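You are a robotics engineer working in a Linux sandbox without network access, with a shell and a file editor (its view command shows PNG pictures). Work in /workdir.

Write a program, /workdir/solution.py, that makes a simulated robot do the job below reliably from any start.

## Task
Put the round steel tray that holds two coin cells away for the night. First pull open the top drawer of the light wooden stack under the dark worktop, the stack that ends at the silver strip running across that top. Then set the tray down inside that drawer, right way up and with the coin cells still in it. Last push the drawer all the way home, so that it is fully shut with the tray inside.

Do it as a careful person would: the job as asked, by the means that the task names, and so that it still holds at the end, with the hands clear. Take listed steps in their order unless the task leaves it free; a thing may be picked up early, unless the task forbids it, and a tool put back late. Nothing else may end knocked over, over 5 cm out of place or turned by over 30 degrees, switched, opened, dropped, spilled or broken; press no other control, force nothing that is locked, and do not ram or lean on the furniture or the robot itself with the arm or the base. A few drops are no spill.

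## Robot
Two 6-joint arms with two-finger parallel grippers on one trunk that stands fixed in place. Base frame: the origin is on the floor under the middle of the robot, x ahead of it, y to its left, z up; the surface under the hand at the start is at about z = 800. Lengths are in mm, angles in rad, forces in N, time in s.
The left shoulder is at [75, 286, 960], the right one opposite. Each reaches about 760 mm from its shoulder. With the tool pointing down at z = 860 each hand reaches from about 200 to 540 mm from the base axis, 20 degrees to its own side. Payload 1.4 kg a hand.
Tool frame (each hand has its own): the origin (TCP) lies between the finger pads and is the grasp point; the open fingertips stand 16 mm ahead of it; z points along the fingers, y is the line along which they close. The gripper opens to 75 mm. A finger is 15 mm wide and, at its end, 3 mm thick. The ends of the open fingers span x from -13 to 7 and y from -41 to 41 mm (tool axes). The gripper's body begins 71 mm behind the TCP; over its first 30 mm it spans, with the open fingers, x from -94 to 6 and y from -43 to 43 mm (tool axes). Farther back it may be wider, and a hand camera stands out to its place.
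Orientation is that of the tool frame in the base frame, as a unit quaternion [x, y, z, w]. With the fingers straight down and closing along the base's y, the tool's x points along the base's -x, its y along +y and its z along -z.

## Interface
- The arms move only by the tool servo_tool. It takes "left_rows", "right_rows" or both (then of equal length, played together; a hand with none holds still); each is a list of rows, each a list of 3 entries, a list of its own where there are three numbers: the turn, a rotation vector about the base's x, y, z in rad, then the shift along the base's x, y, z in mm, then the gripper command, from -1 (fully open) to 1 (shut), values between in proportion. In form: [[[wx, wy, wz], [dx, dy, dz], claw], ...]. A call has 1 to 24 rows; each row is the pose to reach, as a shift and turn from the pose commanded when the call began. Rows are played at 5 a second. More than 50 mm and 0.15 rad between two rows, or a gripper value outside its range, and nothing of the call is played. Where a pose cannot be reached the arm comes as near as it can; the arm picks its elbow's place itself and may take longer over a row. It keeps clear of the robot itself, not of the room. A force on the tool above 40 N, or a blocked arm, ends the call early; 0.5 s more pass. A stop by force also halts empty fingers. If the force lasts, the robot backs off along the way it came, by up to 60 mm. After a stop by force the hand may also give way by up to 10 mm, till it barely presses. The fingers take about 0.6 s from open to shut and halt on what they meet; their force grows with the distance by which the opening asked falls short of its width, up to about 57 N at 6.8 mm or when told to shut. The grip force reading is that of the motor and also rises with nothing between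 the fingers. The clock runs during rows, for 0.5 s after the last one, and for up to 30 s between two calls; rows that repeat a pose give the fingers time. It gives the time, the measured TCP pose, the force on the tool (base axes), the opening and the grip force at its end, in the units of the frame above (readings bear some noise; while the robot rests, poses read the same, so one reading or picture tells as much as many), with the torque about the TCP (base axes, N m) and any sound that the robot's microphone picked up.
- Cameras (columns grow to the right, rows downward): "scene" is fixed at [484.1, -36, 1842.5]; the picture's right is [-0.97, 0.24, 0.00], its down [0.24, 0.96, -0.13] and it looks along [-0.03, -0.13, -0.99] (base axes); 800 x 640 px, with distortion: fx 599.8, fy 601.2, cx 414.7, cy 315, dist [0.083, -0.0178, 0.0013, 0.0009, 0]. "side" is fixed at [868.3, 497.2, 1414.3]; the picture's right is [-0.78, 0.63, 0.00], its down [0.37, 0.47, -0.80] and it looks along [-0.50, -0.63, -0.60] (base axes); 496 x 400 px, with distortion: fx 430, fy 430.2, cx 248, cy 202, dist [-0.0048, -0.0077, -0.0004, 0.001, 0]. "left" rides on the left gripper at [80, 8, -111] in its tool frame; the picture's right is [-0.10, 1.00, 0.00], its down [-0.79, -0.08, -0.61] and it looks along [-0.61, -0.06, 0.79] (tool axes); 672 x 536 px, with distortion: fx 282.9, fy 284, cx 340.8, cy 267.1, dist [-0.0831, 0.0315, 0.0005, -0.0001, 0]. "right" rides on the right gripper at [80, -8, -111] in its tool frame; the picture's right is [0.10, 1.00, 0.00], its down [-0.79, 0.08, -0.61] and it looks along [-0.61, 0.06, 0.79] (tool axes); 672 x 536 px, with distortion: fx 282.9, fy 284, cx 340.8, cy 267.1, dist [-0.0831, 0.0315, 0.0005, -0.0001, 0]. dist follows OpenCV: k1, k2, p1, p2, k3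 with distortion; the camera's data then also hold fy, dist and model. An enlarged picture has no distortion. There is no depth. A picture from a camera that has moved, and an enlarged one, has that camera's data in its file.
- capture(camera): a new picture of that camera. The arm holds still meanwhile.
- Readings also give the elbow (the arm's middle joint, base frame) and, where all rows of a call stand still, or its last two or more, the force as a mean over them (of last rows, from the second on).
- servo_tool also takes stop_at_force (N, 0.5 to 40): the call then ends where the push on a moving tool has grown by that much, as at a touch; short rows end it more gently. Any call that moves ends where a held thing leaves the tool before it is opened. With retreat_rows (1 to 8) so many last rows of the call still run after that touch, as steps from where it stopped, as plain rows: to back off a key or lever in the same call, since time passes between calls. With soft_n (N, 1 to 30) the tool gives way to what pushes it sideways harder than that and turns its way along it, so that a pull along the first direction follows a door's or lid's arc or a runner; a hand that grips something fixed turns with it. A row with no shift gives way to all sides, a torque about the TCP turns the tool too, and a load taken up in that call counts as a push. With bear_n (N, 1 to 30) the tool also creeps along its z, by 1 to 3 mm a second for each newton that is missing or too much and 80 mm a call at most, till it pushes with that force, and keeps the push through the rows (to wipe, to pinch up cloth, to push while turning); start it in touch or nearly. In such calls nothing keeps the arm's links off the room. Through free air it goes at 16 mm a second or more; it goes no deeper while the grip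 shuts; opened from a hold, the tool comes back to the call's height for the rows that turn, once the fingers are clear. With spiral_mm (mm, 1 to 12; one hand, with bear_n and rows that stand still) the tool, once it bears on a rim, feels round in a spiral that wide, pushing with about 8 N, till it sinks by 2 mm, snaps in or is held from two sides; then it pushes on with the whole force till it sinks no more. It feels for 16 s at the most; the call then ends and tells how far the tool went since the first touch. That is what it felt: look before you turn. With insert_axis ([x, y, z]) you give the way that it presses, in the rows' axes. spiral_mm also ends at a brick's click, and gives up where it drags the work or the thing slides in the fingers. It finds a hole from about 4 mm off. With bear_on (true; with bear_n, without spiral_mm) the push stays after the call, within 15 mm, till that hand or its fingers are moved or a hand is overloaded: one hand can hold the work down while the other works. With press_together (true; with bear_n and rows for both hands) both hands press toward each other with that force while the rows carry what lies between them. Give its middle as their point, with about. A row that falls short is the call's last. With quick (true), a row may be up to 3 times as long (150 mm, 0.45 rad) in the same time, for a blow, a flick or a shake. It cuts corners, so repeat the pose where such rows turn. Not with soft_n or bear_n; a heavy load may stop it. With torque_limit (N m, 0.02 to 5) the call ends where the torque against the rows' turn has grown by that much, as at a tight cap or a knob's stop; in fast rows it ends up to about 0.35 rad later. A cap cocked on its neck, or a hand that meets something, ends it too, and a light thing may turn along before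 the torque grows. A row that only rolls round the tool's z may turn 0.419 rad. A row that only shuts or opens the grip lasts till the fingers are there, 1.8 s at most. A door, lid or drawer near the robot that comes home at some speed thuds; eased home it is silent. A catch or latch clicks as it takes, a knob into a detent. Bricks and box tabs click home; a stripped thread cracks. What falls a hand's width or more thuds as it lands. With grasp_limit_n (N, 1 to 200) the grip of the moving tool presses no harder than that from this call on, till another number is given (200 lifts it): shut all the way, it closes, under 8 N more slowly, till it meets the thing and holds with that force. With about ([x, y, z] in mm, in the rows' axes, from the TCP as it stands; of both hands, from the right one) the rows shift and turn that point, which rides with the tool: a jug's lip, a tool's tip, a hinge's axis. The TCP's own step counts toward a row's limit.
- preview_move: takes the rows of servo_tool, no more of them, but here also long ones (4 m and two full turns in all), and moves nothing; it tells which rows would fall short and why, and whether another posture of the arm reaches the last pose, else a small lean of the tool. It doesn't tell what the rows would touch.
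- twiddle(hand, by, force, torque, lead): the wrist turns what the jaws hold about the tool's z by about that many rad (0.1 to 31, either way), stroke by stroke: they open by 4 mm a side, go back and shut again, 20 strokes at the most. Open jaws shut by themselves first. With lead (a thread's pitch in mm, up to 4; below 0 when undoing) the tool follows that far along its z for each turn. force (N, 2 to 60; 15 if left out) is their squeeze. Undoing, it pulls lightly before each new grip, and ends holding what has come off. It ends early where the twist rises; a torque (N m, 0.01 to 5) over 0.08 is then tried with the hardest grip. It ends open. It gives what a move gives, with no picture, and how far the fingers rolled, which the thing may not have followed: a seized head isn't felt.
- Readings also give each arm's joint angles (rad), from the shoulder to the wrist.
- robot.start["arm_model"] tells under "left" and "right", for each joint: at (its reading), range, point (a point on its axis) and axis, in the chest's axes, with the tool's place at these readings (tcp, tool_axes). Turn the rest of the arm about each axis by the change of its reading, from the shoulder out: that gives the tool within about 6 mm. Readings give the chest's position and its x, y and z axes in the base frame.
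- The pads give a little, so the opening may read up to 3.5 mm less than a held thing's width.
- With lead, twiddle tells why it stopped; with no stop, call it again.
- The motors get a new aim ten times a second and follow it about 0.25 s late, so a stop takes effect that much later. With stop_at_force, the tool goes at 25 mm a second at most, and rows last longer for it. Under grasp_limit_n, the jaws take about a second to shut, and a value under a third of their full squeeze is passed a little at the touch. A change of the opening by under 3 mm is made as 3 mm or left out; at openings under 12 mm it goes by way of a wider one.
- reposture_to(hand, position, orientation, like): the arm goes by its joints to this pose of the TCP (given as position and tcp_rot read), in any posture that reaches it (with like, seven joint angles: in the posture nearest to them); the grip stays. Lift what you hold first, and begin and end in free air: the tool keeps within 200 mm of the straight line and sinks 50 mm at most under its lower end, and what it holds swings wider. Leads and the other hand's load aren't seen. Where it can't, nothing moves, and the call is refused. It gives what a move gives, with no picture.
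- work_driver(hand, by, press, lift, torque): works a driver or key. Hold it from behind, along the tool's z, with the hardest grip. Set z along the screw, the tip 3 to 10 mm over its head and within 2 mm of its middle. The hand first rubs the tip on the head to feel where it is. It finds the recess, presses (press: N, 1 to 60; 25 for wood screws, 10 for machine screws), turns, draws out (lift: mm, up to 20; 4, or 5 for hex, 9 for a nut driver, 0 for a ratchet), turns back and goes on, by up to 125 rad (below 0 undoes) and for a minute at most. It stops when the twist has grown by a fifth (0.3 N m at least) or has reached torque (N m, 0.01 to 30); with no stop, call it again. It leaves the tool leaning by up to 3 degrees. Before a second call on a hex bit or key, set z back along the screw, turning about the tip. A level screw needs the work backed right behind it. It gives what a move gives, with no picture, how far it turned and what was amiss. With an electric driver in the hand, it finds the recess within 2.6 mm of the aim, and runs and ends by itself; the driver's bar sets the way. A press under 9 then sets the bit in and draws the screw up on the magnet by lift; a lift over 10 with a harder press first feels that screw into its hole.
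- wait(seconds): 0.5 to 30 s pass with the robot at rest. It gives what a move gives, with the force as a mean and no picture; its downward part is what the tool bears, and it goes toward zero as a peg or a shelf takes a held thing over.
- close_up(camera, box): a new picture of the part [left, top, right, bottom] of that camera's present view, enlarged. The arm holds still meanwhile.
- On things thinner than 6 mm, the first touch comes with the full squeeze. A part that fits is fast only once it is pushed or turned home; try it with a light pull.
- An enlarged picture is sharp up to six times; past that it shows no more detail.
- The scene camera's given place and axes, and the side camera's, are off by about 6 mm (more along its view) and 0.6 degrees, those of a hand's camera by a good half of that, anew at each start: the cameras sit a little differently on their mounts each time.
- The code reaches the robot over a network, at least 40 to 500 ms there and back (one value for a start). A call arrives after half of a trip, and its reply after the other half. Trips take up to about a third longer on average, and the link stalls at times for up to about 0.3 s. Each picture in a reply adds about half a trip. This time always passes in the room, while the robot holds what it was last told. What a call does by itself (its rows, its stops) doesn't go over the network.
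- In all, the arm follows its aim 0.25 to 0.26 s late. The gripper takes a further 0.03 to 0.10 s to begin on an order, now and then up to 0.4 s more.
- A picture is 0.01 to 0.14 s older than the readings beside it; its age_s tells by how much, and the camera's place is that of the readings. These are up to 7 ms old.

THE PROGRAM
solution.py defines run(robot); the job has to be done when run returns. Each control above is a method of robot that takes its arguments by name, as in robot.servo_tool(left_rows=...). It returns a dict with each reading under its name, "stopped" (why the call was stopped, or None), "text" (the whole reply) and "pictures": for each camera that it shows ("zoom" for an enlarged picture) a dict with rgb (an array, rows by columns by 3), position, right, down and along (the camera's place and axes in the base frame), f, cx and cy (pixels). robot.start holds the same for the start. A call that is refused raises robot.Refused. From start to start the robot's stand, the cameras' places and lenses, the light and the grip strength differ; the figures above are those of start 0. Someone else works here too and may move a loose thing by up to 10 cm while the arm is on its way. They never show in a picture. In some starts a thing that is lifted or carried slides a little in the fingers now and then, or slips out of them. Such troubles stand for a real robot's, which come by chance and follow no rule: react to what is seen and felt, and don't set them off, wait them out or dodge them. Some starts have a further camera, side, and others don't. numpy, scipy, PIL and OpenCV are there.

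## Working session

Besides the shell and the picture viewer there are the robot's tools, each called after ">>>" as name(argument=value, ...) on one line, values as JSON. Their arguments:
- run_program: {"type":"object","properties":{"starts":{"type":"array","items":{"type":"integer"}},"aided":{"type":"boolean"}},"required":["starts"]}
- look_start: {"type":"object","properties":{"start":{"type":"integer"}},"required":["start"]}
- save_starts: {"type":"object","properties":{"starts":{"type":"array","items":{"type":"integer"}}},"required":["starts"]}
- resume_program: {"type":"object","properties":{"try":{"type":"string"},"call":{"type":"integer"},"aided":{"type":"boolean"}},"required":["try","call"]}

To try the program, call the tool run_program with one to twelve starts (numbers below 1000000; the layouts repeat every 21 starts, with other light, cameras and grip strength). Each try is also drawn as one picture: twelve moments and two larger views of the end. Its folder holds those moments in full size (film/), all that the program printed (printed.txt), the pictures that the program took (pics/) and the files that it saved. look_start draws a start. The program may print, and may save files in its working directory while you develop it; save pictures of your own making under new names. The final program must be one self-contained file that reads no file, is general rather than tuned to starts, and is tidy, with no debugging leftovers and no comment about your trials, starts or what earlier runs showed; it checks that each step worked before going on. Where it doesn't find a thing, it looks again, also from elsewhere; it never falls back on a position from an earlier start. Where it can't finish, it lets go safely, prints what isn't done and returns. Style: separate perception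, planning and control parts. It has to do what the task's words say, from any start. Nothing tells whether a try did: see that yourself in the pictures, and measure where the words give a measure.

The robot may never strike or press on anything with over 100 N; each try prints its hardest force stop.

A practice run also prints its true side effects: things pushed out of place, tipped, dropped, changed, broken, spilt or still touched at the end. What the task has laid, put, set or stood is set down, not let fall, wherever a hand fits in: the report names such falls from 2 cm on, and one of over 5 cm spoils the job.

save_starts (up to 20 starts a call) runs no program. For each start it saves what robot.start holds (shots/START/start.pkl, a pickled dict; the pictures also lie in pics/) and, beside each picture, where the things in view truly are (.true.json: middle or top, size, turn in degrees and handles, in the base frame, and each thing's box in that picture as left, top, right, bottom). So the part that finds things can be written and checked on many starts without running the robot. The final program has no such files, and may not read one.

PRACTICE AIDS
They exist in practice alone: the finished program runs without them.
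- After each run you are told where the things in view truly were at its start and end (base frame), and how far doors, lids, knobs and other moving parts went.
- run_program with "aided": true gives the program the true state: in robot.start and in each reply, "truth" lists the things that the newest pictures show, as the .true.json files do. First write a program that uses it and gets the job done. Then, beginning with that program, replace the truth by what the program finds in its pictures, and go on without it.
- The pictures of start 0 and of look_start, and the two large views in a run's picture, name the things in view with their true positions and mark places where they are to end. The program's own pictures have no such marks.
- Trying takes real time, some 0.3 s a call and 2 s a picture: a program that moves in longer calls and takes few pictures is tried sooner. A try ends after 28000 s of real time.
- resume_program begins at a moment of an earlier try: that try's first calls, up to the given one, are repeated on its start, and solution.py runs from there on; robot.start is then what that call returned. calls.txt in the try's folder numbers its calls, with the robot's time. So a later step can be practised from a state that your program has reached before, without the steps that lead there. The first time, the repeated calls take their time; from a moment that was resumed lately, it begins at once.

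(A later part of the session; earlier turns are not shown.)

```bash
cd /workdir; cat src/k_tray.py src/k_plan.py
```

```text
Tray = namedtuple("Tray", "centre normal")  # of the rim


def find_round_thing(view, bench, outs, rights, z, least=0.25):
    """The best match for a circle of the tray's size, level at the height z, or None."""
    cell = 2.0
    outs, rights = (np.arange(low - 90, high + 90, cell) for low, high in (outs, rights))
    points = bench.plane(outs, rights, z)
    tones, seen = view.sample(points)
    tones = cv2.GaussianBlur(tones, (0, 0), 0.7)
    seen = cv2.erode(seen.astype(np.uint8), np.ones((5, 5), np.uint8)).astype(np.float32)
    slope = (cv2.Sobel(tones, -1, 1, 0) + 1j * cv2.Sobel(tones, -1, 0, 1)) / 8
    edges = seen * (slope ** 2).sum(-1) / ((np.abs(slope) ** 2).sum(-1) + 0.04 ** 2)  # as doubled angles
    offsets = np.arange(-45, 46) * cell
    spokes = offsets[None] + 1j * offsets[:, None]

    def ring(low, high):
        inside = (np.abs(spokes) >= low) & (np.abs(spokes) <= high)
        return inside / inside.sum()

    def gather(image, kernel):
        return cv2.filter2D(image.astype(np.float32), -1, kernel.astype(np.float32))

    radial = ring(TRAY_RADIUS - 7, TRAY_RADIUS + 2) * np.exp(2j * np.angle(spokes))
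    around = ring(TRAY_RADIUS + 12, TRAY_RADIUS + 26)
    score = gather(edges.real, radial.real) + gather(edges.imag, radial.imag) - 0.5 * gather(np.abs(edges), around)
    score = (score / np.maximum(gather(seen, np.abs(radial)), 0.7))[45:-45, 45:-45]
    best = np.unravel_index(score.argmax(), score.shape)
    DBG.append(score[best])
    return Tray(points[45:-45, 45:-45][best], UP) if score[best] > least else None


def fit_rim(view, guess, on_dark):
    """The tray's rim in space from its outline in a close picture, or None if it is not near the guess."""
    angles = np.linspace(0, 2 * np.pi, 180, endpoint=False)
    tray = guess
    for reach in (10, 6, 3):
        a = unit(np.cross(tray.normal, [0.0, 1.0, 0.0]))
        b = np.cross(tray.normal, a)
        spokes = np.outer(np.cos(angles), a) + np.outer(np.sin(angles), b)
        radii = TRAY_RADIUS + np.arange(reach + 3, -reach - 3, -0.3)
        tones, seen = view.sample(tray.centre + radii[None, :, None] * spokes[:, None])
        light = uniform_filter1d(np.log(np.exp(tones[..., 0]) + 25), 5, axis=0, mode="wrap")
        rise = light[:, 7:-3] - light[:, 3:-7]
        edge = rise - 0.4 * (light[:, 3:-7] - light[:, :-10])
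        edge = np.tanh((np.maximum(edge, 0) if on_dark else np.abs(edge)) / 0.1)
        outside = np.maximum.accumulate(np.pad(edge, ((0, 0), (6, 0)))[:, :-6], axis=1)
        merit = edge - outside + 0.05 * np.abs(rise)
        wall = spokes * np.cos(np.radians(TRAY_FLARE + 8)) - tray.normal * np.sin(np.radians(TRAY_FLARE + 8))
        wall_shows = (wall * (view.position - tray.centre - TRAY_RADIUS * spokes)).sum(1) > 0
        seen = seen.all(1) & (on_dark | ~wall_shows)
        usable = seen & (merit.max(1) > 0.25)
        if usable.sum() < 50:
            return None
        outline = tray.centre + radii[5:-5][merit.argmax(1), None] * spokes  # the outermost edge on each spoke
        rays = outline[usable] - view.position

        def moved(x):
            return Tray(tray.centre + x[:3], unit(tray.normal + x[3] * a + x[4] * b))

        def misses(x):
            centre, normal = moved(x)
            hits = view.position + rays * ((centre - view.position) @ normal / (rays @ normal))[:, None]
            return np.append(np.linalg.norm(hits - centre, axis=1) - TRAY_RADIUS, 4 * (normal - guess.normal))

        fit = least_squares(misses, np.zeros(5), loss="cauchy", f_scale=reach / 8, x_scale=[1, 1, 1, 0.02, 0.02])
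        tray = moved(fit.x)
    on_rim = np.abs(fit.fun[:-3]) < 1.0
    DBG.append((on_rim.sum(),seen.sum(),outline[usable]))
    return tray if on_rim.sum() > max(50, 0.6 * seen.sum()) else None


def find_free_place(view, bench, out, limits):
    """The right, within limits, with most room on the drawer's floor at out; None if the tray fits nowhere."""
    cell = 2.0
    outs, rights = np.arange(out - 100, out + 100, cell), np.arange(-INNER_HALF_WIDTH, INNER_HALF_WIDTH + 1, cell)
    tones, seen = view.sample(bench.plane(outs, rights, FLOOR_Z))
    if seen.mean() < 0.7:
        return None
    tones = cv2.GaussianBlur(tones, (0, 0), 1.0)
    slope = np.hypot(*(np.linalg.norm(cv2.Sobel(tones, -1, dx, 1 - dx) / 8, axis=-1) for dx in (0, 1)))
    tint = np.linalg.norm((tones - np.median(tones[seen], axis=0))[..., 1:], axis=-1)
    taken = (seen & ((slope > 0.045) | (tint > 0.3))).astype(np.uint8)
    _, labels, stats, _ = cv2.connectedComponentsWithStats(taken)
    taken[stats[labels, cv2.CC_STAT_AREA] < 12] = 0
    taken[:, [0, -1]] = 1
    # Distances along the drawer count more, since only the place across it is free to choose.
    stretched = cv2.resize(1 - taken, None, fx=1, fy=1.5, interpolation=cv2.INTER_NEAREST)
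    room = cell * cv2.distanceTransform(stretched, cv2.DIST_L2, 5)[len(stretched) // 2]
    room[(rights < limits[0]) | (rights > limits[1])] = 0
    DBG.append((tones,taken,seen,room)); note('room',room.max(),rights[room.argmax()])
    return rights[room.argmax()] if room.max() > TRAY_FOOT_RADIUS + 5 else None


# ---------------------------------------------------------------- planning

Spot = namedtuple("Spot", "side right way")  # on the lip; way is 1 if it lies right of the arm, else -1
Strokes = namedtuple("Strokes", "slant near ajar far")  # the orientation up to ajar, and from there on
HELD_RIM = np.array([5.0, 50.5, 1.0])  # the TCP from the rim's centre: along the rim, toward it, and down
HAND_TO_WALL = 112.0  # the room that the leaning hand needs beside the TCP in the drawer


def park_pose(side):
    p = np.array([230.0, 480.0 * SIGN[side], 1000.0])
    return p, tool_axes(p - arm_base(side), 0)


def lookout_pose(side, inward):
    heading = turned([1.0, 0, 0], -SIGN[side] * inward)
    return arm_base(side) + 380 * heading + 80 * UP, tool_axes(heading, 30)


def front_axes(bench, spot, yaw=10, pitch=-8):
    """Fingers toward the drawer's front, one above the other."""
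    return tool_axes(turned(-bench.out, -spot.way * yaw), 90 + pitch, 90 * spot.way)


def lower_tip(R, gap):
    """The lower fingertip in tool axes."""
    return np.array([0.0, -np.sign(R[2, 1]) * gap / 2, TIP_AHEAD])


def reaches_front(bench, spot, R, nearest, farthest):
    """Whether the fingertips can be anywhere between these distances in front of the shut drawer."""
    places = [bench.at(out, spot.right, LIP_Z) - R @ lower_tip(R, LIP_HEIGHT)
              for out in np.linspace(nearest, farthest, 7)]
    clear_of_trunk = all((p + R @ WRIST_IN_TOOL)[0] > 220 for p in places)
    return clear_of_trunk and all(pose_room(spot.side, p, R) > 0.05 for p in places)


def plan_strokes(bench, spot):
    """Two strokes that open the drawer, as neither wrist nor elbow allows one orientation all the way; or None."""
    near = front_axes(bench, spot)
    ajar = next((out for out in range(130, 30, -20) if reaches_front(bench, spot, near, -35, out + 15)), None)
    if ajar is None:
        return None
    for slant, yaw, pitch in sorted((0.6 * abs(yaw) - pitch, yaw, pitch)
                                    for yaw, pitch in product(range(5, -21, -5), range(-4, -26, -2))):
        far = front_axes(bench, spot, yaw, pitch)
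        if reaches_front(bench, spot, far, ajar - 40, WIDE_OPEN + 20):
            return Strokes(slant, near, ajar, far)
    return None


def choose_spot(bench):
    """The arm and the spot on the lip that allow the most level and square pull, or None."""
    options = []
    for side, right in product(SIGN, range(-150, 151, 30)):
        spot = Spot(side, right, 1 if right > bench.locate(arm_base(side))[1] else -1)
        strokes = plan_strokes(bench, spot)
        if strokes:
            options.append((strokes.slant + 0.01 * abs(right), spot))
    return min(options)[1] if options else None


def plan_push(bench, spot, opening):
    """The orientation with which the drawer can be pushed all the way, or None."""
    choices = (front_axes(bench, spot, yaw, pitch) for yaw, pitch in product((5, -5, -15), range(-12, -40, -3)))
    return next((R for R in choices if reaches_front(bench, spot, R, -25, opening + 30)), None)


def rim_grasp(tray, heading, tilt, roll):
    """The pose that pinches the tray's wall on the near side, with the tray lying toward heading."""
    R = tool_axes(heading, tilt, roll)
    inward = unit(heading - (heading @ tray.normal) * tray.normal)
    return tray.centre + HELD_RIM[0] * R[:, 0] - HELD_RIM[1] * inward - HELD_RIM[2] * tray.normal, R


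def backed_off(pose, distance):
    return pose[0] - distance * pose[1][:, 2], pose[1]


def across_drawer(bench, side):
    """Heading across the drawer away from the arm, and the roll that has the camera on the bench's side."""
    heading = -np.sign(bench.locate(arm_base(side))[1]) * bench.right
    return heading, min((90, -90), key=lambda roll: tool_axes(heading, TRAY_FLARE, roll)[:, 0] @ bench.out)


def plan_grasp(bench, side, tray):
    """The rim grasp on the worktop with the least tilt that the arm reaches, or None."""
    roll = across_drawer(bench, side)[1]
    for tilt, swerve in product(np.arange(TRAY_FLARE, 59, 3), (0, 15, -15)):
        pose = rim_grasp(tray, turned(unit(flat(tray.centre - arm_base(side))), swerve), tilt, roll)
        if all(pose_room(side, *backed_off(pose, distance)) > 0.03 for distance in (0, 60)):
            return pose
    return None


def plan_place(bench, side, tray):
    """The rim grasp of a tray in the drawer, the hand lying along the drawer, or None."""
    heading, roll = across_drawer(bench, side)
    for swerve in (0, 8, -8, 16, -16, 24, -24):
        p, R = rim_grasp(tray, turned(heading, swerve), TRAY_FLARE, roll)
        if all(pose_room(side, p + rise * UP, R) > 0.08 for rise in (-10, 130, 260)):
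            return p, R
    return None


def drawer_middle(opening):
    """The out at which the hand has the same room toward the drawer's front and the worktop."""
    return (opening - FRONT_THICKNESS) / 2 + 4


def place_limits(bench, side):
    """The rights between which the tray can be set down with the hand clear of the drawer's sides."""
    shift = HELD_RIM[1] * (across_drawer(bench, side)[0] @ bench.right)
    return np.clip(shift + np.array([-1, 1]) * (INNER_HALF_WIDTH - HAND_TO_WALL), -70, 70)


def stowed_tray(bench, opening, right):
    return Tray(bench.at(drawer_middle(opening), right, FLOOR_Z + TRAY_HEIGHT), UP)


def choose_carrier(bench, tray, opening):
    """The nearest arm that reaches both the tray and the inside of the drawer, or None."""
    for side in sorted(SIGN, key=lambda s: np.linalg.norm(tray.centre - arm_base(s))):
        if plan_grasp(bench, side, tray) and plan_place(bench, side, stowed_tray(bench, opening, 0)):
            return side
    return None
```

```bash
cd /workdir; cat src/k_arm.py dev/dbg.py dev/build.sh dev/env.py
```

```text
# ---------------------------------------------------------------- control

class Trouble(Exception):
    """A step cannot be done."""


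class Arm:
    """One arm. Keeps track of the commanded pose and turns absolute poses into rows."""

    def __init__(self, robot, side):
        self.robot, self.side, self.reading = robot, side, robot.start
        self.aim = self.sent = self.pose  # aim: where the tool is to rest; sent: that, allowing for the load
        self.load = None                  # a point in tool axes, and the force that the tool exerts there
        self.opening = self.gap

    @property
    def pose(self):
        return (np.array(self.reading[f"{self.side}_position"], float),
                Rotation.from_quat(self.reading[f"{self.side}_tcp_rot"]).as_matrix())

    @property
    def gap(self):
        return float(self.reading[f"{self.side}_finger_gap"])

    @property
    def force(self):
        return np.array(self.reading[f"{self.side}_contact_force"], float)

    def point(self, in_tool):
        p, R = self.pose
        return p + R @ in_tool

    def look(self):
        return View(self.robot.capture(camera=self.side)["pictures"][self.side], self.pose, self.gap)

    def _play(self, poses, **options):
        claw = float(np.clip(1 - 2 * self.opening / FULL_GAP, -1, 1))
        for first in range(0, len(poses), 24):
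            chunk, (p0, R0) = poses[first:first + 24], self.sent
            rows = [[Rotation.from_matrix(R @ R0.T).as_rotvec().tolist(), (p - p0).tolist(), claw] for p, R in chunk]
            self.reading = self.robot.servo_tool(**{f"{self.side}_rows": rows}, **options)
            if self.reading["stopped"]:
                self.aim = self.sent = self.pose
                return False
            self.sent = chunk[-1]
        return True

    def line(self, p, R=None, step=30.0):
        """Straight to a pose at step mm a row; False if the robot stopped on the way."""
        self.aim = goal = (p, self.aim[1] if R is None else R)
        if self.load is not None:
            q = preloaded(self.side, *goal, p + goal[1] @ self.load[0], self.load[1])
            goal = goal if q is None else arm_chain(self.side, q)[:2]
        distance, angle = pose_distance(self.sent, goal)
        count = max(1, int(np.ceil(max(distance / step, angle / min(0.13, step / 150)))))
        return self._play([blend(self.sent, goal, (i + 1) / count) for i in range(count)])

    def shift(self, by, step=10.0):
        return self.line(self.aim[0] + by, step=step)

    def swing(self, p, R):
        """Through free air to a pose, evenly in the joints; False if the robot stopped on the way."""
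        start, end = joints_for(self.side, *self.sent), joints_for(self.side, p, R)
        if start is None or end is None:
            return self.line(p, R)
        poses = [self.sent]
        fine = [arm_chain(self.side, start + t * (end - start))[:2] for t in np.linspace(0, 1, 120)]
        for pose, following in zip(fine, fine[1:] + [(p, R)]):
            distance, angle = pose_distance(poses[-1], following)
            if distance > 40 or angle > 0.13:
                poses.append(pose)
        self.aim = (p, R)
        return self._play(poses[1:] + [(p, R)])

    def park(self):
        self.load = None
        p, R = self.pose
        if p[2] < 880:
            self.line(flat(p) + 890 * UP, R)
        self.swing(*park_pose(self.side))

    def reach(self, p, R, in_tool=np.zeros(3), step=30.0):
        """Brings a point of the tool straight to p, then takes up the lag of the soft joints."""
        moved = self.line(p - R @ in_tool, R, step)
        for _ in range(2):
            error = p - self.point(in_tool)
            if moved and 2 < np.linalg.norm(error) < 45:
                moved = self.shift(error)
        return moved

    def feel(self, in_tool, direction, distance, force, lag, step=3.0):
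        """Creeps along direction till the resistance has grown by force or that point of the tool has
        fallen behind by lag. Returns where the point stands then, or None if nothing was met."""
        start, resistances = self.point(in_tool), []
        for travel in np.arange(step, distance + lag + step, step):
            gone = self.point(in_tool) - start
            drift = gone - (gone @ direction) * direction
            moved = self.shift(step * direction - 0.4 * np.clip(drift, -5, 5), step + 4)
            resistances.append(-self.force @ direction)
            behind = travel - (self.point(in_tool) - start) @ direction
            trace(self, travel, behind, resistances[-1], drift)
            if not moved or behind > lag or resistances[-1] > max(np.median(resistances), 0) + force:
                return self.point(in_tool)
        return None

    def grip(self, opening, force=200):
        self.opening = opening
        for _ in range(2):
            before = self.gap
            self._play([self.sent] * 3, grasp_limit_n=force)
            if abs(self.gap - opening) < 1 or abs(self.gap - before) < 0.5:
                break


import pickle
np.set_printoptions(precision=1, suppress=True, linewidth=200)
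DBG=[]; LOG=open('log.txt','w',buffering=1)
def things(r):
    t=r.get('truth') or []; return t['things'] if isinstance(t,dict) else t
def tr(r,name): return [x for x in things(r) if x['name']==name]
def note(*a): print('    #',*[str(x).replace('array','').replace('np.float64','') for x in a],file=LOG)
def trace(arm,travel,behind,res,drift): print('       feel %.0f behind %.1f res %.1f drift %.1f'%(travel,behind,res,np.linalg.norm(drift)),file=LOG)
def rep(arm,job,tag,tip=np.zeros(3)):
    b=job.bench; r=arm.reading; F=np.array(r[arm.side+'_contact_force'])
    print('%-7s %5.1f'%(tag,r['time_s']),'aim',b.locate(arm.aim[0]+arm.aim[1]@tip),'at',b.locate(arm.point(tip)),'F',np.array([F@b.out,F@b.right,F[2]]),'gap',arm.gap,'q3 %.2f'%r[arm.side+'_joint angles'][3],'op %.0f'%job.opening,
      [x['now'] for x in tr(r,'left top drawer') if 'now' in x],[(b.locate(np.array(x['centre'])).round().astype(int).tolist(),x['tilt']) for x in tr(r,'steel parts dish') if not isinstance(job,Drawer)],r['stopped'] or '',r.get('sound') or '',file=LOG)
def held(c):
    arm=c.arm; p,R=arm.pose; toward=np.sign(R[2,1]); flare=np.radians(TRAY_FLARE)
    inward,normal=np.array([0,toward*np.cos(flare),np.sin(flare)]),np.array([0,toward*np.sin(flare),-np.cos(flare)])
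    centre=HELD_RIM@np.array([[-1.0,0,0],inward,normal])
    t=fit_rim(arm.look(),Tray(p+R@centre,R@normal),p[2]>840 and c.bench.locate(p)[0]<0)
    note('held',t and ((t.centre-p)@R-centre,100*(t.normal@R-normal)))
_pl=Arm._play
def _play(self,poses,**o):
    ok=_pl(self,poses,**o)
    t=self.reading['text']
    if not ok or 'short' in t or 'sound' in t.lower() or 'heard' in t.lower():
        for f in (LOG,None): print('    !',self.side,self.reading['time_s'],(self.reading['stopped'] or '')[:90],'|',[l for l in t.split('\n') if 'short' in l or 'sound' in l.lower() or 'heard' in l.lower()],file=f)
    return ok
Arm._play=_play
cd /workdir/src; cat head.py k_const.py k_kin.py k_view.py k_lip.py k_tray.py k_plan.py k_arm.py k_job.py ../dev/dbg.py $1 > ../solution.py
import pickle,json,glob,sys,os
def load(*parts):
    return ''.join(open('/workdir/src/'+p+'.py').read() for p in parts)
def shot(s):
    st=pickle.load(open(f'/workdir/shots/{s}/start.pkl','rb'))
    import numpy as np
    T={}
    for c in st['pictures']:
        for x in json.load(open(f'/workdir/shots/{s}/pics/000_{c}.true.json'))['things']: T.setdefault(x['name'],x)
    d=T['left top drawer']; out=np.array(d['axis']);out/=np.linalg.norm(out)
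    return st,np.array(d['handles'][0]),out,np.array(T['steel parts dish']['centre'])
def pic(f):
    import cv2
    c=json.load(open(f.replace('.png','.json'))); c['rgb']=cv2.imread(f)[...,::-1].copy(); return c
def hand_pose_of(picture,side,st=[None]):
    import numpy as np
    from scipy.spatial.transform import Rotation
    if st[0] is None: st[0]=shot(0)[0]
    s=st[0]; c=s['pictures'][side]; R=Rotation.from_quat(s[side+'_tcp_rot']).as_matrix()
    A0=np.array([c['right'],c['down'],c['along']]).T; A=np.array([picture['right'],picture['down'],picture['along']]).T
    Rn=A@A0.T@R
    return np.array(picture['position'])-Rn@(R.T@(np.array(c['position'])-s[side+'_position'])),Rn
```

```bash
cd /workdir; cat src/k_job.py
```

```text
class Lookout:
    """Finds things from afar: with the fixed cameras, and failing that with the hands held high."""

    def __init__(self, robot, arms):
        self.robot, self.arms = robot, arms

    def fixed_view(self, name):
        return View(self.robot.capture(camera=name)["pictures"][name])

    def views(self):
        for name in ("scene", "side"):
            if name in self.robot.start["pictures"]:
                yield self.fixed_view(name)
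        for inward, arm in product((25, -10), self.arms.values()):
            arm.opening = FULL_GAP
            arm.swing(*lookout_pose(arm.side, inward))
            view = arm.look()
            arm.park()
            yield view

    def find_bench(self):
        """The Bench with its origin over the middle of the drawer."""
        edge = None
        for view in self.views():
            edge = edge or find_edge(view)
            corner = edge and find_strip(view, edge)
            if corner is not None:
                return Bench(corner - STRIP_FROM_MIDDLE * edge.right, edge.out)
        raise Trouble("the worktop and its silver strip were not found")

    def tray_candidates(self, bench):
        for view in self.views():
            tray = find_round_thing(view, bench, (-330, 0), (-450, 350), WORKTOP_Z + TRAY_HEIGHT)
            note('candidate', tray and bench.locate(tray.centre), DBG[-1])
            if tray:
                yield tray


class Drawer:
    """Opens and shuts the top drawer with one arm. Keeps the drawer's place as that arm reads it."""

    def __init__(self, arms, bench):
        self.spot = choose_spot(bench)
        if self.spot is None:
            raise Trouble("the drawer is out of reach")
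        self.arm, self.strokes = arms[self.spot.side], plan_strokes(bench, self.spot)
        self.bench, self.lip_z, self.opening = bench, LIP_Z, 0.0
        note(self.spot, self.strokes.slant, self.strokes.ajar)

    def open(self):
        arm = self.arm
        arm.opening = FULL_GAP
        arm.swing(self.bench.at(150, self.spot.right, 860), front_axes(self.bench, self.spot, pitch=-25))
        for attempt in range(8):
            if self.opening < 25:
                self.sight_lip(lower=(0, 25, -20)[attempt % 3])
                if not self.ease_out():
                    continue
                self.strokes = plan_strokes(self.bench, self.spot) or self.strokes
            if self.opening < self.strokes.ajar - 25 and not self.pull(self.strokes.near, self.strokes.ajar):
                continue
            if self.pull(self.strokes.far, WIDE_OPEN):
                arm.park()
                return
        raise Trouble("the drawer could not be pulled open")

    def place_tip(self, R, out, z, step=15.0):
        """Brings the lower fingertip to a place in front of the drawer; returns the tip in tool axes."""
        tip = lower_tip(R, self.arm.opening)
        self.arm.reach(self.bench.at(out, self.spot.right, z), R, tip, step)
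        return tip

    def move_edge(self, out):
        self.bench = Bench(self.bench.at(out, 0, 0), self.bench.out)

    def sight_lip(self, lower):
        """Finds the lip with the hand's camera, since the arm's readings are too coarse to go by."""
        self.arm.opening = FULL_GAP
        for distance in (55, 30, 30):
            self.place_tip(self.strokes.near, self.opening + distance, self.lip_z - 40 - lower, step=30)
            lip = find_lip(self.arm.look(), self.bench, self.spot.right)
            rep(self.arm,self,'sight',lower_tip(self.strokes.near,FULL_GAP)); note('lip',lip)
            if lip is None or abs(lip[0]) > 60:
                lower += 15
                continue
            change, lower = np.hypot(lip[0], lip[1] - self.lip_z), 0
            self.move_edge(lip[0] - self.opening)
            self.lip_z = lip[1]
            if distance < 40 and change < 6:
                break

    def ease_out(self):
        """The lip lies flush under the worktop, so no finger fits over it. The jaws take worktop and lip
        together, lightly, and draw back: the lower finger brings the drawer out by a fingertip's length."""
        arm, R, out = self.arm, self.strokes.near, self.bench.out
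        self.place_tip(R, self.opening + 25, self.lip_z - 12)
        tip = lower_tip(R, FULL_GAP)
        arm.shift(-25 * out, 8)
        face = arm.feel(tip, -out, 45, force=8, lag=8)
        rep(arm,self,'face',tip)
        if face is None:
            raise Trouble("the drawer's front was not felt where it was seen")
        tip = lower_tip(R, LIP_SPAN)
        arm.line(flat(face) - out + (self.lip_z - 2) * UP - R @ tip, R, step=5)
        arm.grip(0, 25)
        rep(arm,self,'clamp',tip)
        clamped = abs(arm.gap - LIP_SPAN) < 6
        if clamped:
            start = arm.point(tip)
            self.move_edge(self.bench.locate(start)[0] + LIP_OVERHANG - self.opening)
            self.lip_z = start[2]
            arm.load = (tip, 4 * out)
            for lead in (8, 12, 4, 4, 4, 4, 4, 4, 4):
                moved = arm.shift(lead * out, 2)
                drawn = (arm.point(tip) - start) @ out
                rep(arm,self,'draw',tip)
                if not moved or drawn > 17 or arm.gap < LIP_SPAN - 6:
                    break
            self.opening = max(self.opening, np.clip(drawn - 4, 0, LIP_OVERHANG))
            arm.load = None
            arm.line(arm.pose[0], R, step=4)
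        arm.grip(FULL_GAP)
        arm.shift(-9 * UP, 5)
        arm.shift(35 * out)
        rep(arm,self,'eased',tip)
        return clamped

    def holds_lip(self):
        return abs(self.arm.gap - LIP_HEIGHT - 1) < 5

    def pull(self, R, target):
        """Pinches the lip and pulls the drawer out to target; True if it came."""
        arm, out = self.arm, self.bench.out
        arm.opening = LIP_HEIGHT + 22
        arm.line(self.bench.at(self.opening + 30, self.spot.right, self.lip_z - 11) - R @ lower_tip(R, arm.opening), R, 15)
        tip = self.place_tip(R, self.opening + 10, self.lip_z - 11)
        arm.shift(-25 * out, 5)
        rep(arm,self,'in',tip)
        arm.grip(0)
        tip = lower_tip(R, LIP_HEIGHT)
        rep(arm,self,'pinch',tip)
        arm.load = (tip, 4 * out)
        moving = self.holds_lip()
        while moving and self.opening < target - 8:
            stroke, before = min(target - self.opening, 20 + self.opening / 2, 70), arm.point(tip)
            moving = arm.line(before + stroke * out - R @ tip, R, step=8) and self.holds_lip()
            if self.holds_lip():
                self.opening = self.bench.locate(arm.point(tip))[0] + LIP_OVERHANG / 2
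                self.lip_z = arm.point(tip)[2]
            moving = moving and (arm.point(tip) - before) @ out > 0.2 * stroke
            rep(arm,self,'pull',tip)
        arm.load = None
        arm.line(arm.pose[0], R, step=5)
        arm.grip(LIP_HEIGHT + 26)
        arm.shift(25 * out + 2 * UP, 8)
        rep(arm,self,'let go',tip)
        return self.opening > target - 25

    def shut(self):
        arm, bench, right = self.arm, self.bench, self.spot.right
        R = plan_push(bench, self.spot, self.opening)
        if R is None:
            raise Trouble("the drawer's front is out of reach")
        tip, height = lower_tip(R, 0), self.lip_z - 40
        arm.opening = 0
        arm.swing(bench.at(self.opening + 35, right, 860) - R @ tip, R)
        arm.line(bench.at(self.opening + 35, right, height) - R @ tip, R, step=20)
        self.place_tip(R, self.opening + 10, height)
        rep(arm,self,'prepush',tip)
        for _ in range(3):
            arm.line(bench.at(20, right, height) - R @ tip, R, step=9)
            rep(arm,self,'push',tip)
            face = arm.feel(tip, -bench.out, 60, force=12, lag=18)
            rep(arm,self,'home',tip)
            if face is not None:
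                self.opening = max(bench.locate(face)[0] + LIP_OVERHANG, 0)
                if self.opening < 6:
                    break
        arm.shift(90 * bench.out, 15)
        arm.park()
        if self.opening >= 6:
            raise Trouble("the drawer did not go all the way home")


class Carrier:
    """Moves the tray from the worktop into the open drawer."""

    def __init__(self, arms, lookout, bench, opening):
        self.arms, self.lookout, self.bench, self.opening = arms, lookout, bench, opening
        self.arm = None

    def stow(self):
        for _ in range(4):
            for tray in self.lookout.tray_candidates(self.bench):
                side = choose_carrier(self.bench, tray, self.opening)
                if side is None:
                    continue
                self.arm = self.arms[side]
                goal = self.choose_place()
                tray = self.approach(tray)
                if tray is None:
                    self.arm.park()
                    continue
                done = self.take(tray, plan_grasp(self.bench, side, tray)) and self.carry(tray, goal)
                if not done:
                    self.arm.grip(40)
                self.arm.park()
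                if done:
                    return
                break
        raise Trouble("the tray could not be set into the drawer")

    def drawer_views(self):
        yield self.lookout.fixed_view("scene")
        p, R = plan_place(self.bench, self.arm.side, stowed_tray(self.bench, self.opening, 0))
        self.arm.opening = FULL_GAP
        self.arm.swing(flat(p) + 900 * UP, R)
        self.arm.line(flat(p) + 810 * UP)
        view = self.arm.look()
        self.arm.line(flat(p) + 920 * UP)
        yield view

    def choose_place(self):
        limits = place_limits(self.bench, self.arm.side)
        for view in self.drawer_views():
            right = find_free_place(view, self.bench, drawer_middle(self.opening), limits)
            if right is not None:
                goal = stowed_tray(self.bench, self.opening, right)
                if plan_place(self.bench, self.arm.side, goal):
                    return goal
        raise Trouble("no free place for the tray was seen in the drawer")

    def sight(self, tray, spread, on_dark):
        """The tray near where it was thought to be, by the hand's camera, or None."""
        view, (out, right, z) = self.arm.look(), self.bench.locate(tray.centre)
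        rough = find_round_thing(view, self.bench, (out - spread, out + spread), (right - spread, right + spread), z)
        score = DBG[-1]
        fine = rough and fit_rim(view, rough, on_dark)
        note('sight',rough and self.bench.locate(rough.centre),score,fine and (self.bench.locate(fine.centre),np.degrees(np.arccos(fine.normal[2])))); rep(self.arm,self,'sight')
        return fine or rough

    def approach(self, tray):
        """Brings the open hand close over the tray's rim, looking again on the way. Returns the tray or None."""
        self.arm.opening = 40
        for look, distance in enumerate((150, 60, 35, 60, 35, 60, 35)):
            grasp = plan_grasp(self.bench, self.arm.side, tray)
            if grasp is None:
                return None
            if look == 0:
                self.arm.swing(*backed_off(grasp, distance))
            else:
                self.arm.reach(*backed_off(grasp, distance), step=20)
            before, tray = tray, self.sight(tray, 130, True)
            if tray is None:
                return None
            if distance < 40 and np.linalg.norm(tray.centre - before.centre) < 8:
                return tray
        return None

    def holds_tray(self):
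        return 1.0 < self.arm.gap < 12

    def take(self, tray, grasp):
        arm = self.arm
        if grasp is None:
            return False
        arm.reach(*backed_off(grasp, 28), step=10)
        arm.shift(28 * grasp[1][:, 2], 7)
        rep(arm,self,'at rim')
        arm.grip(0)
        rep(arm,self,'closed')
        return self.holds_tray()

    def carry(self, tray, goal):
        arm, (p, R) = self.arm, self.arm.pose
        place = plan_place(self.bench, arm.side, goal)
        place = (place[0] + (tray.centre[2] - WORKTOP_Z - TRAY_HEIGHT) * UP, place[1])
        arm.load = (place[1].T @ (goal.centre - plan_place(self.bench, arm.side, goal)[0]), TRAY_WEIGHT * UP)
        level = tool_axes(flat(R[:, 2]), TRAY_FLARE, across_drawer(self.bench, arm.side)[1])
        height = (tray.centre[2] + 35) * UP
        ok = arm.line(flat(p) + height, level, step=8); rep(arm,self,'lift'); held(self)
        ok = ok and arm.reach(flat(place[0]) + height, place[1], step=18); rep(arm,self,'over'); held(self)
        ok = ok and arm.reach(place[0] + 110 * UP, place[1], step=18); rep(arm,self,'down')
        ok = ok and arm.reach(place[0] + 25 * UP, place[1], step=12); rep(arm,self,'down'); held(self)
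        if not ok or not self.holds_tray():
            note('LOST', arm.reading['text']); self.lookout.fixed_view('scene'); self.lookout.fixed_view('side')
            raise Trouble('lost')
        rest = arm.feel(np.zeros(3), -UP, 50, force=6, lag=12, step=4); rep(arm,self,'rest')
        arm.load = None
        arm.line(arm.pose[0] - 4 * UP, step=4); rep(arm,self,'unload')
        arm.grip(30); rep(arm,self,'open')
        arm.line(*backed_off((arm.pose[0], place[1]), 30), step=10); rep(arm,self,'away')
        arm.shift(70 * UP, 20)
        self.sight(Tray(goal.centre + (tray.centre[2] - WORKTOP_Z - TRAY_HEIGHT) * UP, UP), 60, False)
        return True


def run(robot):
    arms = {side: Arm(robot, side) for side in SIGN}
    lookout = Lookout(robot, arms)
    try:
        for arm in arms.values():
            arm.park()
        bench = lookout.find_bench()
        drawer = Drawer(arms, bench)
        drawer.open()
        Carrier(arms, lookout, bench, drawer.opening).stow()
        drawer.shut()
    except (Trouble, robot.Refused) as trouble:
        print("Not done:", trouble)
```

```bash
cd /workdir; cat runs/021_start3/log.txt; echo ======; cat runs/021_start4/log.txt | grep -v feel
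```

```text
    # Spot(side='left', right=-150, way=-1) 15.0 110
sight    13.3 aim [  54.7 -148.6  702.9] at [  53.4 -150.4  709.1] F [0.4 0.4 1.2] gap 75.1 q3 1.50 op 0 [0.0] []  
    # lip ((-19.49210356840361), (727.1622079598367))
sight    15.6 aim [  30.5 -147.4  680.1] at [  30.2 -149.6  686.1] F [8.1 3.2 6.9] gap 75.1 q3 1.16 op 0 [0.0] []  
    # lip ((35.556408984031265), (731.3386985154284))
sight    18.9 aim [  28.9 -151.4  697.5] at [  28.3 -150.3  696. ] F [-1.7 -0.6 -0.8] gap 75.1 q3 1.41 op 0 [0.0] []  
    # lip ((-35.84072172223523), (728.4743061353643))
       feel 3 behind 2.4 res 20.1 drift 0.0
       feel 6 behind 4.9 res 21.3 drift 0.7
       feel 9 behind 7.3 res 25.2 drift 0.8
    ! left 27.2 stopped in row 1 (left hand): the force on the tool passed its limit at 40 N (the readings | []
       feel 12 behind 10.9 res 2.3 drift 1.0
face     27.2 aim [  -1.2 -147.5  719.5] at [  -1.2 -147.5  719.5] F [ 2.3 -0.3  2. ] gap 75.1 q3 0.97 op 0 [-0.0] [] stopped in row 1 (left hand): the force on the tool passed its limit at 40 N (the readings are from after the stop); the commanded pose is now the measured one 
clamp    35.7 aim [  -2.2 -147.5  726.5] at [  -1.3 -151.9  734. ] F [ 5.3 -2.2  1. ] gap 50.0 q3 1.03 op 0 [-0.0] []  
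draw     38.8 aim [  -7.3 -147.5  726.5] at [ -12.  -154.8  733.9] F [-11.6  -4.4  -2.6] gap 50.0 q3 1.06 op 0 [-0.0] []  
draw     41.4 aim [   4.7 -147.5  726.5] at [  -6.7 -155.3  734.5] F [-22.   -4.9  -4.5] gap 50.0 q3 1.14 op 0 [3.5] []  
draw     42.6 aim [   8.7 -147.5  726.5] at [  -4.3 -155.5  734.6] F [-22.8  -4.9  -5.2] gap 50.0 q3 1.16 op 0 [5.7] []  
draw     43.9 aim [  12.7 -147.5  726.5] at [  -0.5 -155.   734.3] F [-21.9  -4.6  -4.4] gap 50.0 q3 1.19 op 0 [9.0] []  
draw     45.3 aim [  16.7 -147.5  726.5] at [   3.5 -154.9  734. ] F [-19.9  -3.5  -2.1] gap 50.0 q3 1.22 op 0 [12.7] []  
eased    51.7 aim [  38.2 -153.   724.9] at [  38.7 -151.2  711.5] F [-7.1 -2.4 -7.2] gap 74.7 q3 1.38 op 14 [12.8] []  
in       57.1 aim [   2.9 -146.1  718.5] at [   2.8 -149.9  721.7] F [9.5 3.4 5.4] gap 40.0 q3 1.15 op 14 [12.8] []  
pinch    59.8 aim [   1.4 -146.4  729.3] at [   0.6 -150.6  734.8] F [8.1 1.7 3.9] gap 18.5 q3 1.15 op 14 [12.7] []  
pull     61.4 aim [  27.5 -150.6  734.8] at [  25.  -153.7  735.1] F [-7.4 -1.3  0.8] gap 18.1 q3 1.31 op 32 [35.6] []  
pull     63.1 aim [  61.  -153.7  735.1] at [  57.1 -153.2  734.8] F [-7.6  0.5  0.5] gap 18.1 q3 1.50 op 64 [67.3] []  
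pull     65.2 aim [ 109.2 -153.2  734.8] at [ 105.1 -152.   734.7] F [-5.5  1.8 -0.7] gap 18.1 q3 1.73 op 112 [115.1] []  
pull     66.2 aim [ 122.8 -152.   734.7] at [ 118.7 -151.7  734.4] F [-5.3  0.3  0.6] gap 18.1 q3 1.79 op 126 [128.7] []  
let go   70.5 aim [ 143.8 -151.1  736.1] at [ 144.  -150.1  722. ] F [-3.2 -0.2 -5.7] gap 44.4 q3 1.88 op 126 [128.9] []  
in       75.8 aim [ 111.8 -147.4  721.7] at [ 114.6 -150.9  723.4] F [7.1 2.6 5.4] gap 40.3 q3 1.43 op 126 [126.1] []  
pinch    78.5 aim [ 110.7 -147.1  732.7] at [ 111.6 -150.4  738.3] F [5.3 0.7 3.1] gap 18.5 q3 1.42 op 126 [123.4] []  
pull     81.2 aim [ 181.6 -150.4  738.3] at [ 177.5 -151.2  739.2] F [-7.1 -1.   0.3] gap 18.5 q3 1.73 op 185 [186.8] []  
pull     83.7 aim [ 247.5 -151.2  739.2] at [ 243.8 -149.8  740.2] F [-5.8 -0.3  0.5] gap 18.5 q3 1.96 op 251 [252.6] []  
pull     86.1 aim [ 313.8 -149.8  740.2] at [ 311.5 -148.   742.4] F [-4.6 -0.4  4.7] gap 18.9 q3 2.14 op 319 [319.6] []  
pull     87.4 aim [ 332.8 -148.   742.4] at [ 332.  -146.8  743.3] F [-5.7  0.3  0.8] gap 18.9 q3 2.19 op 339 [340.0] []  
let go   91.4 aim [ 356.9 -147.1  745.3] at [ 354.4 -147.4  738.5] F [-0.6  0.4 -1.9] gap 43.7 q3 2.25 op 339 [340.0] []  
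    # candidate [-158.  -46.  830.] 0.679242
    # room 80.0 19.0
    # sight [-160.  -38.  830.] 0.6945434 (([-161.3,  -41.1,  824.3]), (1.1859579291836475))
sight   102.0 aim [-97.4  41.9 968.1] at [-100.5   41.5  969.2] F [ 6.4 10.1 -3.6] gap 40.0 q3 0.90 op 339 [340.0] [([-162, -54, 815], 0)]  
    # sight [-163.3  -45.1  824.3] 0.64921284 (([-164.1,  -45.7,  824.5]), (1.7556660898260945))
sight   105.7 aim [-119.7   21.9  879.4] at [-120.4   19.5  878.5] F [ 0.8  0.4 -0.7] gap 40.0 q3 0.98 op 339 [340.0] [([-162, -54, 815], 0)]  
    # sight [-164.1  -47.7  824.5] 0.6201305 (([-164.1,  -47.7,  824.8]), (1.7097909037913068))
sight   108.8 aim [-127.4   12.2  848.2] at [-127.7    9.7  848.5] F [ 3.   4.7 -0.1] gap 40.0 q3 0.93 op 339 [340.0] [([-162, -54, 815], 0)]  
at rim  113.1 aim [-135.8   -2.4  824.9] at [-135.5   -2.1  826.6] F [4.3 6.7 1.3] gap 40.0 q3 0.79 op 339 [340.0] [([-162, -54, 815], 0)]  
closed  115.8 aim [-135.8   -2.4  824.9] at [-138.8   -8.1  829.1] F [4.7 4.  1.2] gap 3.7 q3 0.79 op 339 [340.0] [([-165, -53, 816], 3)]  
lift    118.4 aim [-138.8   -8.1  859.8] at [-141.5   -9.   857.6] F [ -8.2 -12.8  -2.5] gap 3.7 q3 0.54 op 339 [340.0] [([-165, -51, 841], 2)]  
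    # held (([5.3, 7.4, 0.3]), ([-1. , -2.4,  1. ]))
over    123.6 aim [149.1  69.8 863.3] at [145.4  68.1 860.1] F [-2.1 -3.3 -4.4] gap 3.7 q3 2.07 op 339 [340.0] [([155, 15, 847], 1)]  
    # held None
down    127.0 aim [147.5  73.4 718.8] at [145.3  68.6 723. ] F [ 0.5 -0.9 -0.4] gap 3.7 q3 2.20 op 339 [340.0] [([155, 14, 710], 1)]  
down    129.9 aim [147.9  69.6 637.1] at [144.7  69.5 639.1] F [0.6 1.7 0.4] gap 3.7 q3 2.11 op 339 [340.0] [([153, 16, 626], 1)]  
    # held None
       feel 4 behind -0.3 res 1.6 drift 0.0
       feel 8 behind -0.6 res 2.9 drift 0.3
       feel 12 behind -1.0 res 0.4 drift 0.6
       feel 16 behind -0.8 res 0.8 drift 0.9
       feel 20 behind -0.5 res -0.3 drift 0.4
       feel 24 behind 3.1 res 6.6 drift 0.1
       feel 28 behind 6.7 res 10.1 drift 0.3
rest    136.3 aim [147.4  70.2 609.1] at [144.4  69.6 617.8] F [ 3.   8.1 10.1] gap 3.7 q3 2.08 op 339 [340.0] [([153, 16, 605], 1)]  
unload  138.1 aim [144.4  69.6 613.8] at [144.3  70.1 617.5] F [2.7 4.5 8.6] gap 3.7 q3 2.08 op 339 [339.9] [([153, 16, 605], 1)]  
open    140.4 aim [144.4  69.6 613.8] at [145.1  69.8 618.2] F [-0.6  0.4 -0.7] gap 29.6 q3 2.08 op 339 [339.9] [([153, 16, 605], 0)]  
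away    141.9 aim [145.1  81.1 646. ] at [142.6  80.9 642.2] F [ 0.3 -0.8 -3.5] gap 29.6 q3 2.17 op 339 [339.9] [([153, 16, 605], 0)]  
    # sight [145.1  27.  614.8] 0.5486424 (([144.5,  26.4, 615.2]), (2.7772085746724193))
sight   143.3 aim [145.1  81.1 716. ] at [142.   78.7 713.1] F [-0.3 -2.9 -4.2] gap 29.6 q3 2.23 op 339 [339.9] [([153, 16, 605], 0)]  
prepush 161.0 aim [ 345.8 -154.1  714.1] at [ 346.9 -152.8  706.7] F [ 0.4  0.3 -5.7] gap 0.0 q3 2.44 op 339 [339.9] []  
push    169.7 aim [  20.  -150.   703.3] at [  22.1 -158.4  702.4] F [8.9 1.9 4. ] gap 0.0 q3 1.17 op 339 [33.4] []  
       feel 3 behind -0.3 res 11.6 drift 0.0
       feel 6 behind -0.5 res 9.3 drift 0.1
       feel 9 behind 0.1 res 8.8 drift 0.2
       feel 12 behind 0.2 res 8.8 drift 0.5
       feel 15 behind 0.6 res 14.3 drift 0.6
       feel 18 behind 0.6 res 8.8 drift 0.5
       feel 21 behind 0.4 res 13.8 drift 0.4
       feel 24 behind 0.5 res 9.2 drift 0.7
       feel 27 behind 0.4 res 11.3 drift 0.7
       feel 30 behind 0.2 res 10.3 drift 0.5
       feel 33 behind 0.3 res 9.5 drift 0.6
       feel 36 behind 1.5 res 15.0 drift 0.6
       feel 39 behind 3.9 res 21.5 drift 0.6
       feel 42 behind 6.3 res 26.9 drift 1.4
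home    181.9 aim [ -22.  -147.1  703.5] at [ -13.6 -159.5  701.6] F [26.9  5.4 11. ] gap 0.0 q3 0.81 op 339 [-0.0] []  
======
    # Spot(side='right', right=150, way=1) 6.0 130
sight    12.7 aim [ 53.5 148.3 704.4] at [ 54.3 150.8 708.9] F [ 2.5 -1.3  3.2] gap 75.1 q3 1.36 op 0 [0.0] []  
    # lip ((2.7237041295837248), (752.4952337357394))
sight    15.6 aim [ 29.4 147.6 706.2] at [ 30.2 149.4 710.2] F [0.7 0.1 0.5] gap 75.1 q3 1.24 op 0 [0.0] []  
    # lip ((1.1083112037461247), (753.3103357115326))
face     23.8 aim [-15.8 149.8 750.3] at [  2.4 151.9 758.9] F [26.5 -7.2 11.1] gap 74.5 q3 1.10 op 0 [-0.0] []  
clamp    33.7 aim [  1.4 151.9 751.3] at [  1.4 153.4 753.5] F [-0.9  1.3  0.2] gap 51.3 q3 1.16 op 0 [-0.0] []  
draw     36.6 aim [ -6.4 151.9 751.3] at [-11.6 157.  753.1] F [-15.3   7.   -4.6] gap 51.0 q3 1.19 op 0 [-0.0] []  
draw     39.2 aim [  5.6 151.9 751.3] at [ -5.8 157.6 753.1] F [-21.5   7.   -7. ] gap 50.2 q3 1.25 op 0 [4.7] []  
draw     40.4 aim [  9.6 151.9 751.3] at [ -3.7 157.7 753.5] F [-25.5   8.4  -6.3] gap 50.2 q3 1.27 op 0 [6.2] []  
draw     41.7 aim [ 13.6 151.9 751.3] at [ -0.3 157.9 753.2] F [-24.2   6.   -6.6] gap 49.9 q3 1.29 op 0 [9.2] []  
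draw     43.4 aim [ 17.6 151.9 751.3] at [ 27.4 161.1 738.1] F [-3.5  2.6 -2.9] gap 29.3 q3 1.36 op 0 [11.6] []  
eased    48.7 aim [ 61.4 161.1 729.5] at [ 61.5 158.8 720.7] F [-4.   2.7 -4.1] gap 75.1 q3 1.47 op 14 [11.6] []  
in       54.8 aim [ -0.7 147.1 736. ] at [ -0.4 150.8 743.9] F [ 5.5 -2.7  3.7] gap 40.0 q3 1.22 op 14 [11.6] []  
pinch    57.7 aim [ -2.2 147.3 746.9] at [ -2.  151.3 753.5] F [ 5.  -3.5  4.2] gap 18.6 q3 1.22 op 14 [11.6] []  
pull     59.4 aim [ 25.2 151.3 753.5] at [ 24.2 155.3 753.2] F [-7.4  1.7  0.2] gap 18.3 q3 1.37 op 31 [35.3] []  
pull     61.0 aim [ 59.8 155.3 753.2] at [ 57.  155.7 752.5] F [-6.8  0.4  0.2] gap 18.0 q3 1.52 op 64 [67.9] []  
pull     63.1 aim [109.1 155.7 752.5] at [106.  156.4 751.4] F [-6.6  0.3  0.3] gap 18.0 q3 1.71 op 113 [116.3] []  
pull     64.2 aim [122.8 156.4 751.4] at [120.1 156.3 751.2] F [-5.9  0.4  0.2] gap 18.0 q3 1.76 op 127 [130.0] []  
let go   68.4 aim [145.2 155.6 752.9] at [146.2 154.1 743.9] F [-2.3  1.7 -3.2] gap 44.1 q3 1.84 op 127 [130.2] []  
in       74.3 aim [112.1 147.7 736.5] at [113.5 150.3 742.9] F [ 4.1 -4.9  6. ] gap 40.0 q3 1.60 op 127 [130.2] []  
pinch    77.1 aim [110.9 147.7 747.4] at [112.  149.9 750.4] F [ 2.  -1.8  2. ] gap 18.8 q3 1.60 op 127 [130.2] []  
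pull     79.8 aim [182.  149.9 750.4] at [179.5 153.3 749.2] F [-7.7  0.6 -0.6] gap 18.6 q3 1.82 op 187 [194.2] []  
pull     82.2 aim [249.5 153.3 749.2] at [247.7 153.7 748. ] F [-5.9  0.1  0.2] gap 18.6 q3 1.98 op 255 [261.5] []  
pull     84.7 aim [317.7 153.7 748. ] at [315.8 154.2 746.8] F [-5.3 -0.1  0.2] gap 18.3 q3 2.09 op 323 [328.6] []  
pull     86.0 aim [332.8 154.2 746.8] at [331.7 154.2 746.5] F [-2.8  1.7 -0.1] gap 18.3 q3 2.11 op 339 [344.1] []  
let go   90.0 aim [356.7 153.6 748.4] at [355.6 152.3 743.3] F [-2.   0.1 -2.5] gap 44.4 q3 2.13 op 339 [344.1] []  
    # candidate [-160.  -50.  830.] 0.6968678
    # room 86.7876 21.0
    # sight [-152.  -46.  830.] 0.6767833 (([-148.9,  -49.6,  840.4]), (3.021933066524203))
sight   101.0 aim [-103.6 -140.7  968.1] at [-102.7 -143.5  970.8] F [  5.3 -10.   -4.1] gap 40.0 q3 1.05 op 339 [344.1] [([-149, -50, 815], 0)]  
    # sight [-144.9  -49.6  840.4] 0.62577677 (([-145.3,  -45.7,  836.9]), (3.19129239495081))
sight   103.8 aim [-110.7 -112.8  885.8] at [-112.7 -112.2  894.3] F [-0.4  0.3  1.8] gap 40.0 q3 1.12 op 339 [344.1] [([-149, -50, 815], 0)]  
    # sight [-143.3  -45.7  836.9] 0.62491935 (([-143.7,  -44.2,  836.6]), (3.218067244175867))
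sight   107.0 aim [-113.2  -99.8  863. ] at [-113.9  -99.8  864.6] F [-3.   3.8  1.5] gap 40.0 q3 1.08 op 339 [344.1] [([-149, -50, 815], 0)]  
at rim  110.5 aim [-121.   -87.5  830.4] at [-119.9  -89.6  833.7] F [ 1.9 -5.4  1.1] gap 40.0 q3 1.03 op 339 [344.1] [([-149, -50, 815], 0)]  
closed  113.4 aim [-121.   -87.5  830.4] at [-121.3  -88.3  837. ] F [ 2.9 -4.4  1.6] gap 3.2 q3 1.02 op 339 [344.1] [([-150, -50, 816], 2)]  
lift    115.9 aim [-121.3  -88.3  871.6] at [-121.1  -89.4  863.6] F [-0.3  1.4 -4.6] gap 3.2 q3 0.92 op 339 [344.1] [([-149, -51, 839], 4)]  
    # held (([ 0.6, -0.7,  1.5]), ([-4.7,  2.8,  1.3]))
over    121.7 aim [147.3 -28.  877.6] at [145.4 -28.1 872.9] F [ 0.2 -3.7 -4.6] gap 3.2 q3 1.26 op 339 [344.1] [([141, 15, 848], 3)]  
    # held None
down    125.3 aim [145.9 -33.7 725. ] at [145.7 -29.  735.5] F [ 0.3  1.5 -1.2] gap 2.3 q3 1.44 op 339 [344.1] [([141, 15, 710], 2)]  
down    128.2 aim [146.  -29.7 644.6] at [145.9 -28.9 650.9] F [ 0.5 -4.9  0.7] gap 2.3 q3 1.36 op 339 [344.1] [([141, 15, 625], 3)]  
    # held (([0.9, 0.1, 7.5]), ([-4. ,  0.9,  0.5]))
rest    136.3 aim [146.  -35.8 608.6] at [146.  -21.8 628.4] F [ 1.2 -1.3  1.7] gap 2.3 q3 1.32 op 339 [344.1] [([141, 23, 605], 1)]  
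unload  137.7 aim [146.  -21.8 624.4] at [146.5 -20.7 630.7] F [-0.3 -5.2  2.9] gap 2.3 q3 1.26 op 339 [344.1] [([141, 24, 606], 2)]  
open    139.2 aim [146.  -21.8 624.4] at [146.5 -20.  630.9] F [-0.2 -3.2  3.3] gap 30.2 q3 1.26 op 339 [344.1] [([140, 23, 605], 0)]  
away    140.7 aim [146.5 -31.3 658.7] at [147.2 -33.2 652.5] F [-0.1 -2.  -1. ] gap 30.2 q3 1.37 op 339 [344.1] [([140, 23, 605], 0)]  
    # sight [146.9  33.  626.6] 0.5843597 (([145.9,  32.6, 627.6]), (2.009140007764679))
sight   142.1 aim [146.5 -31.3 728.7] at [146.6 -30.6 723. ] F [ 0.1  6.6 -2.7] gap 30.2 q3 1.42 op 339 [344.1] [([140, 23, 605], 0)]  
prepush 159.2 aim [346.5 149.3 703.9] at [348.6 150.6 706.6] F [ 2.6 -0.2  3.5] gap 0.0 q3 2.12 op 339 [344.1] []  
push    167.9 aim [ 20.  150.  706.5] at [ 25.4 147.8 712. ] F [ 9.  -5.4  6.4] gap 0.0 q3 1.15 op 339 [48.2] []  
home    185.6 aim [-40.  145.3 707.5] at [-24.7 147.5 711.5] F [23.3 -9.3 11.5] gap 0.0 q3 0.66 op 339 [-0.0] []  
```

```bash
cd /workdir; cat runs/021_start2/log.txt | tail -40; sed -n 105,120p runs/021_start2/calls.txt; ls runs/021_start2
```

```text
       feel 48 behind -1.4 res 1.4 drift 0.3
       feel 51 behind -0.3 res 1.3 drift 0.7
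       feel 54 behind -0.7 res 1.4 drift 0.6
       feel 57 behind -1.2 res 2.8 drift 0.2
       feel 60 behind -1.0 res 2.6 drift 0.3
       feel 63 behind -1.6 res 1.6 drift 0.8
       feel 66 behind -1.1 res 3.2 drift 1.4
       feel 69 behind -1.2 res 2.3 drift 0.5
       feel 72 behind 1.6 res 5.7 drift 0.3
       feel 75 behind 3.7 res 6.5 drift 0.5
       feel 78 behind 3.0 res 5.8 drift 0.3
home    243.7 aim [ -58.  -145.3  688.3] at [ 133.3 -149.4  693.4] F [ 5.8 -0.   4.7] gap 0.0 q3 1.89 op 340 [146.4] []  
push    246.3 aim [  20. -150.  701.] at [ 209.5 -149.   693.6] F [-1.2  0.2 -3.1] gap 0.0 q3 2.15 op 340 [146.4] []  
       feel 3 behind 2.0 res -0.1 drift 0.0
       feel 6 behind 1.7 res 0.6 drift 1.4
       feel 9 behind 0.8 res 1.7 drift 3.3
       feel 12 behind -0.9 res 1.2 drift 4.3
       feel 15 behind -2.4 res 1.0 drift 5.4
       feel 18 behind -2.2 res 1.1 drift 7.6
       feel 21 behind -2.1 res 1.6 drift 6.3
       feel 24 behind -2.2 res 1.8 drift 4.1
       feel 27 behind -2.4 res 1.1 drift 2.4
       feel 30 behind -2.5 res 0.5 drift 1.4
       feel 33 behind -1.9 res 2.6 drift 0.8
       feel 36 behind -2.2 res 2.1 drift 0.8
       feel 39 behind -2.3 res 1.3 drift 0.2
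       feel 42 behind -2.3 res 1.8 drift 0.4
       feel 45 behind -2.5 res 0.6 drift 0.6
       feel 48 behind -2.8 res 1.1 drift 0.4
       feel 51 behind -2.6 res 1.8 drift 0.9
       feel 54 behind -2.9 res 1.6 drift 0.0
       feel 57 behind -2.6 res 1.2 drift 0.9
       feel 60 behind -2.3 res 2.8 drift 0.9
       feel 63 behind -2.3 res 0.8 drift 0.8
       feel 66 behind -2.4 res 2.1 drift 0.7
       feel 69 behind -1.9 res 1.6 drift 0.4
       feel 72 behind -2.1 res 2.3 drift 0.4
       feel 75 behind -0.8 res 4.3 drift 0.6
       feel 78 behind 0.9 res 5.2 drift 0.6
home    273.9 aim [ -58.  -145.7  687.3] at [ 132.4 -149.4  693.4] F [5.2 1.7 4.8] gap 0.0 q3 1.89 op 340 [145.4] []  
105 165.5 s servo_tool
106 171.2 s servo_tool
107 173.3 s servo_tool
108 176.6 s servo_tool
109 179.0 s servo_tool
110 180.3 s servo_tool
111 181.3 s servo_tool
112 182.9 s servo_tool
113 186.4 s servo_tool
114 187.4 s servo_tool
115 188.6 s servo_tool
116 189.6 s servo_tool
117 190.6 s servo_tool
118 191.7 s servo_tool
119 192.7 s servo_tool
120 193.8 s servo_tool
calls.txt
film
film.png
log.txt
pics
printed.txt
solution.py
```

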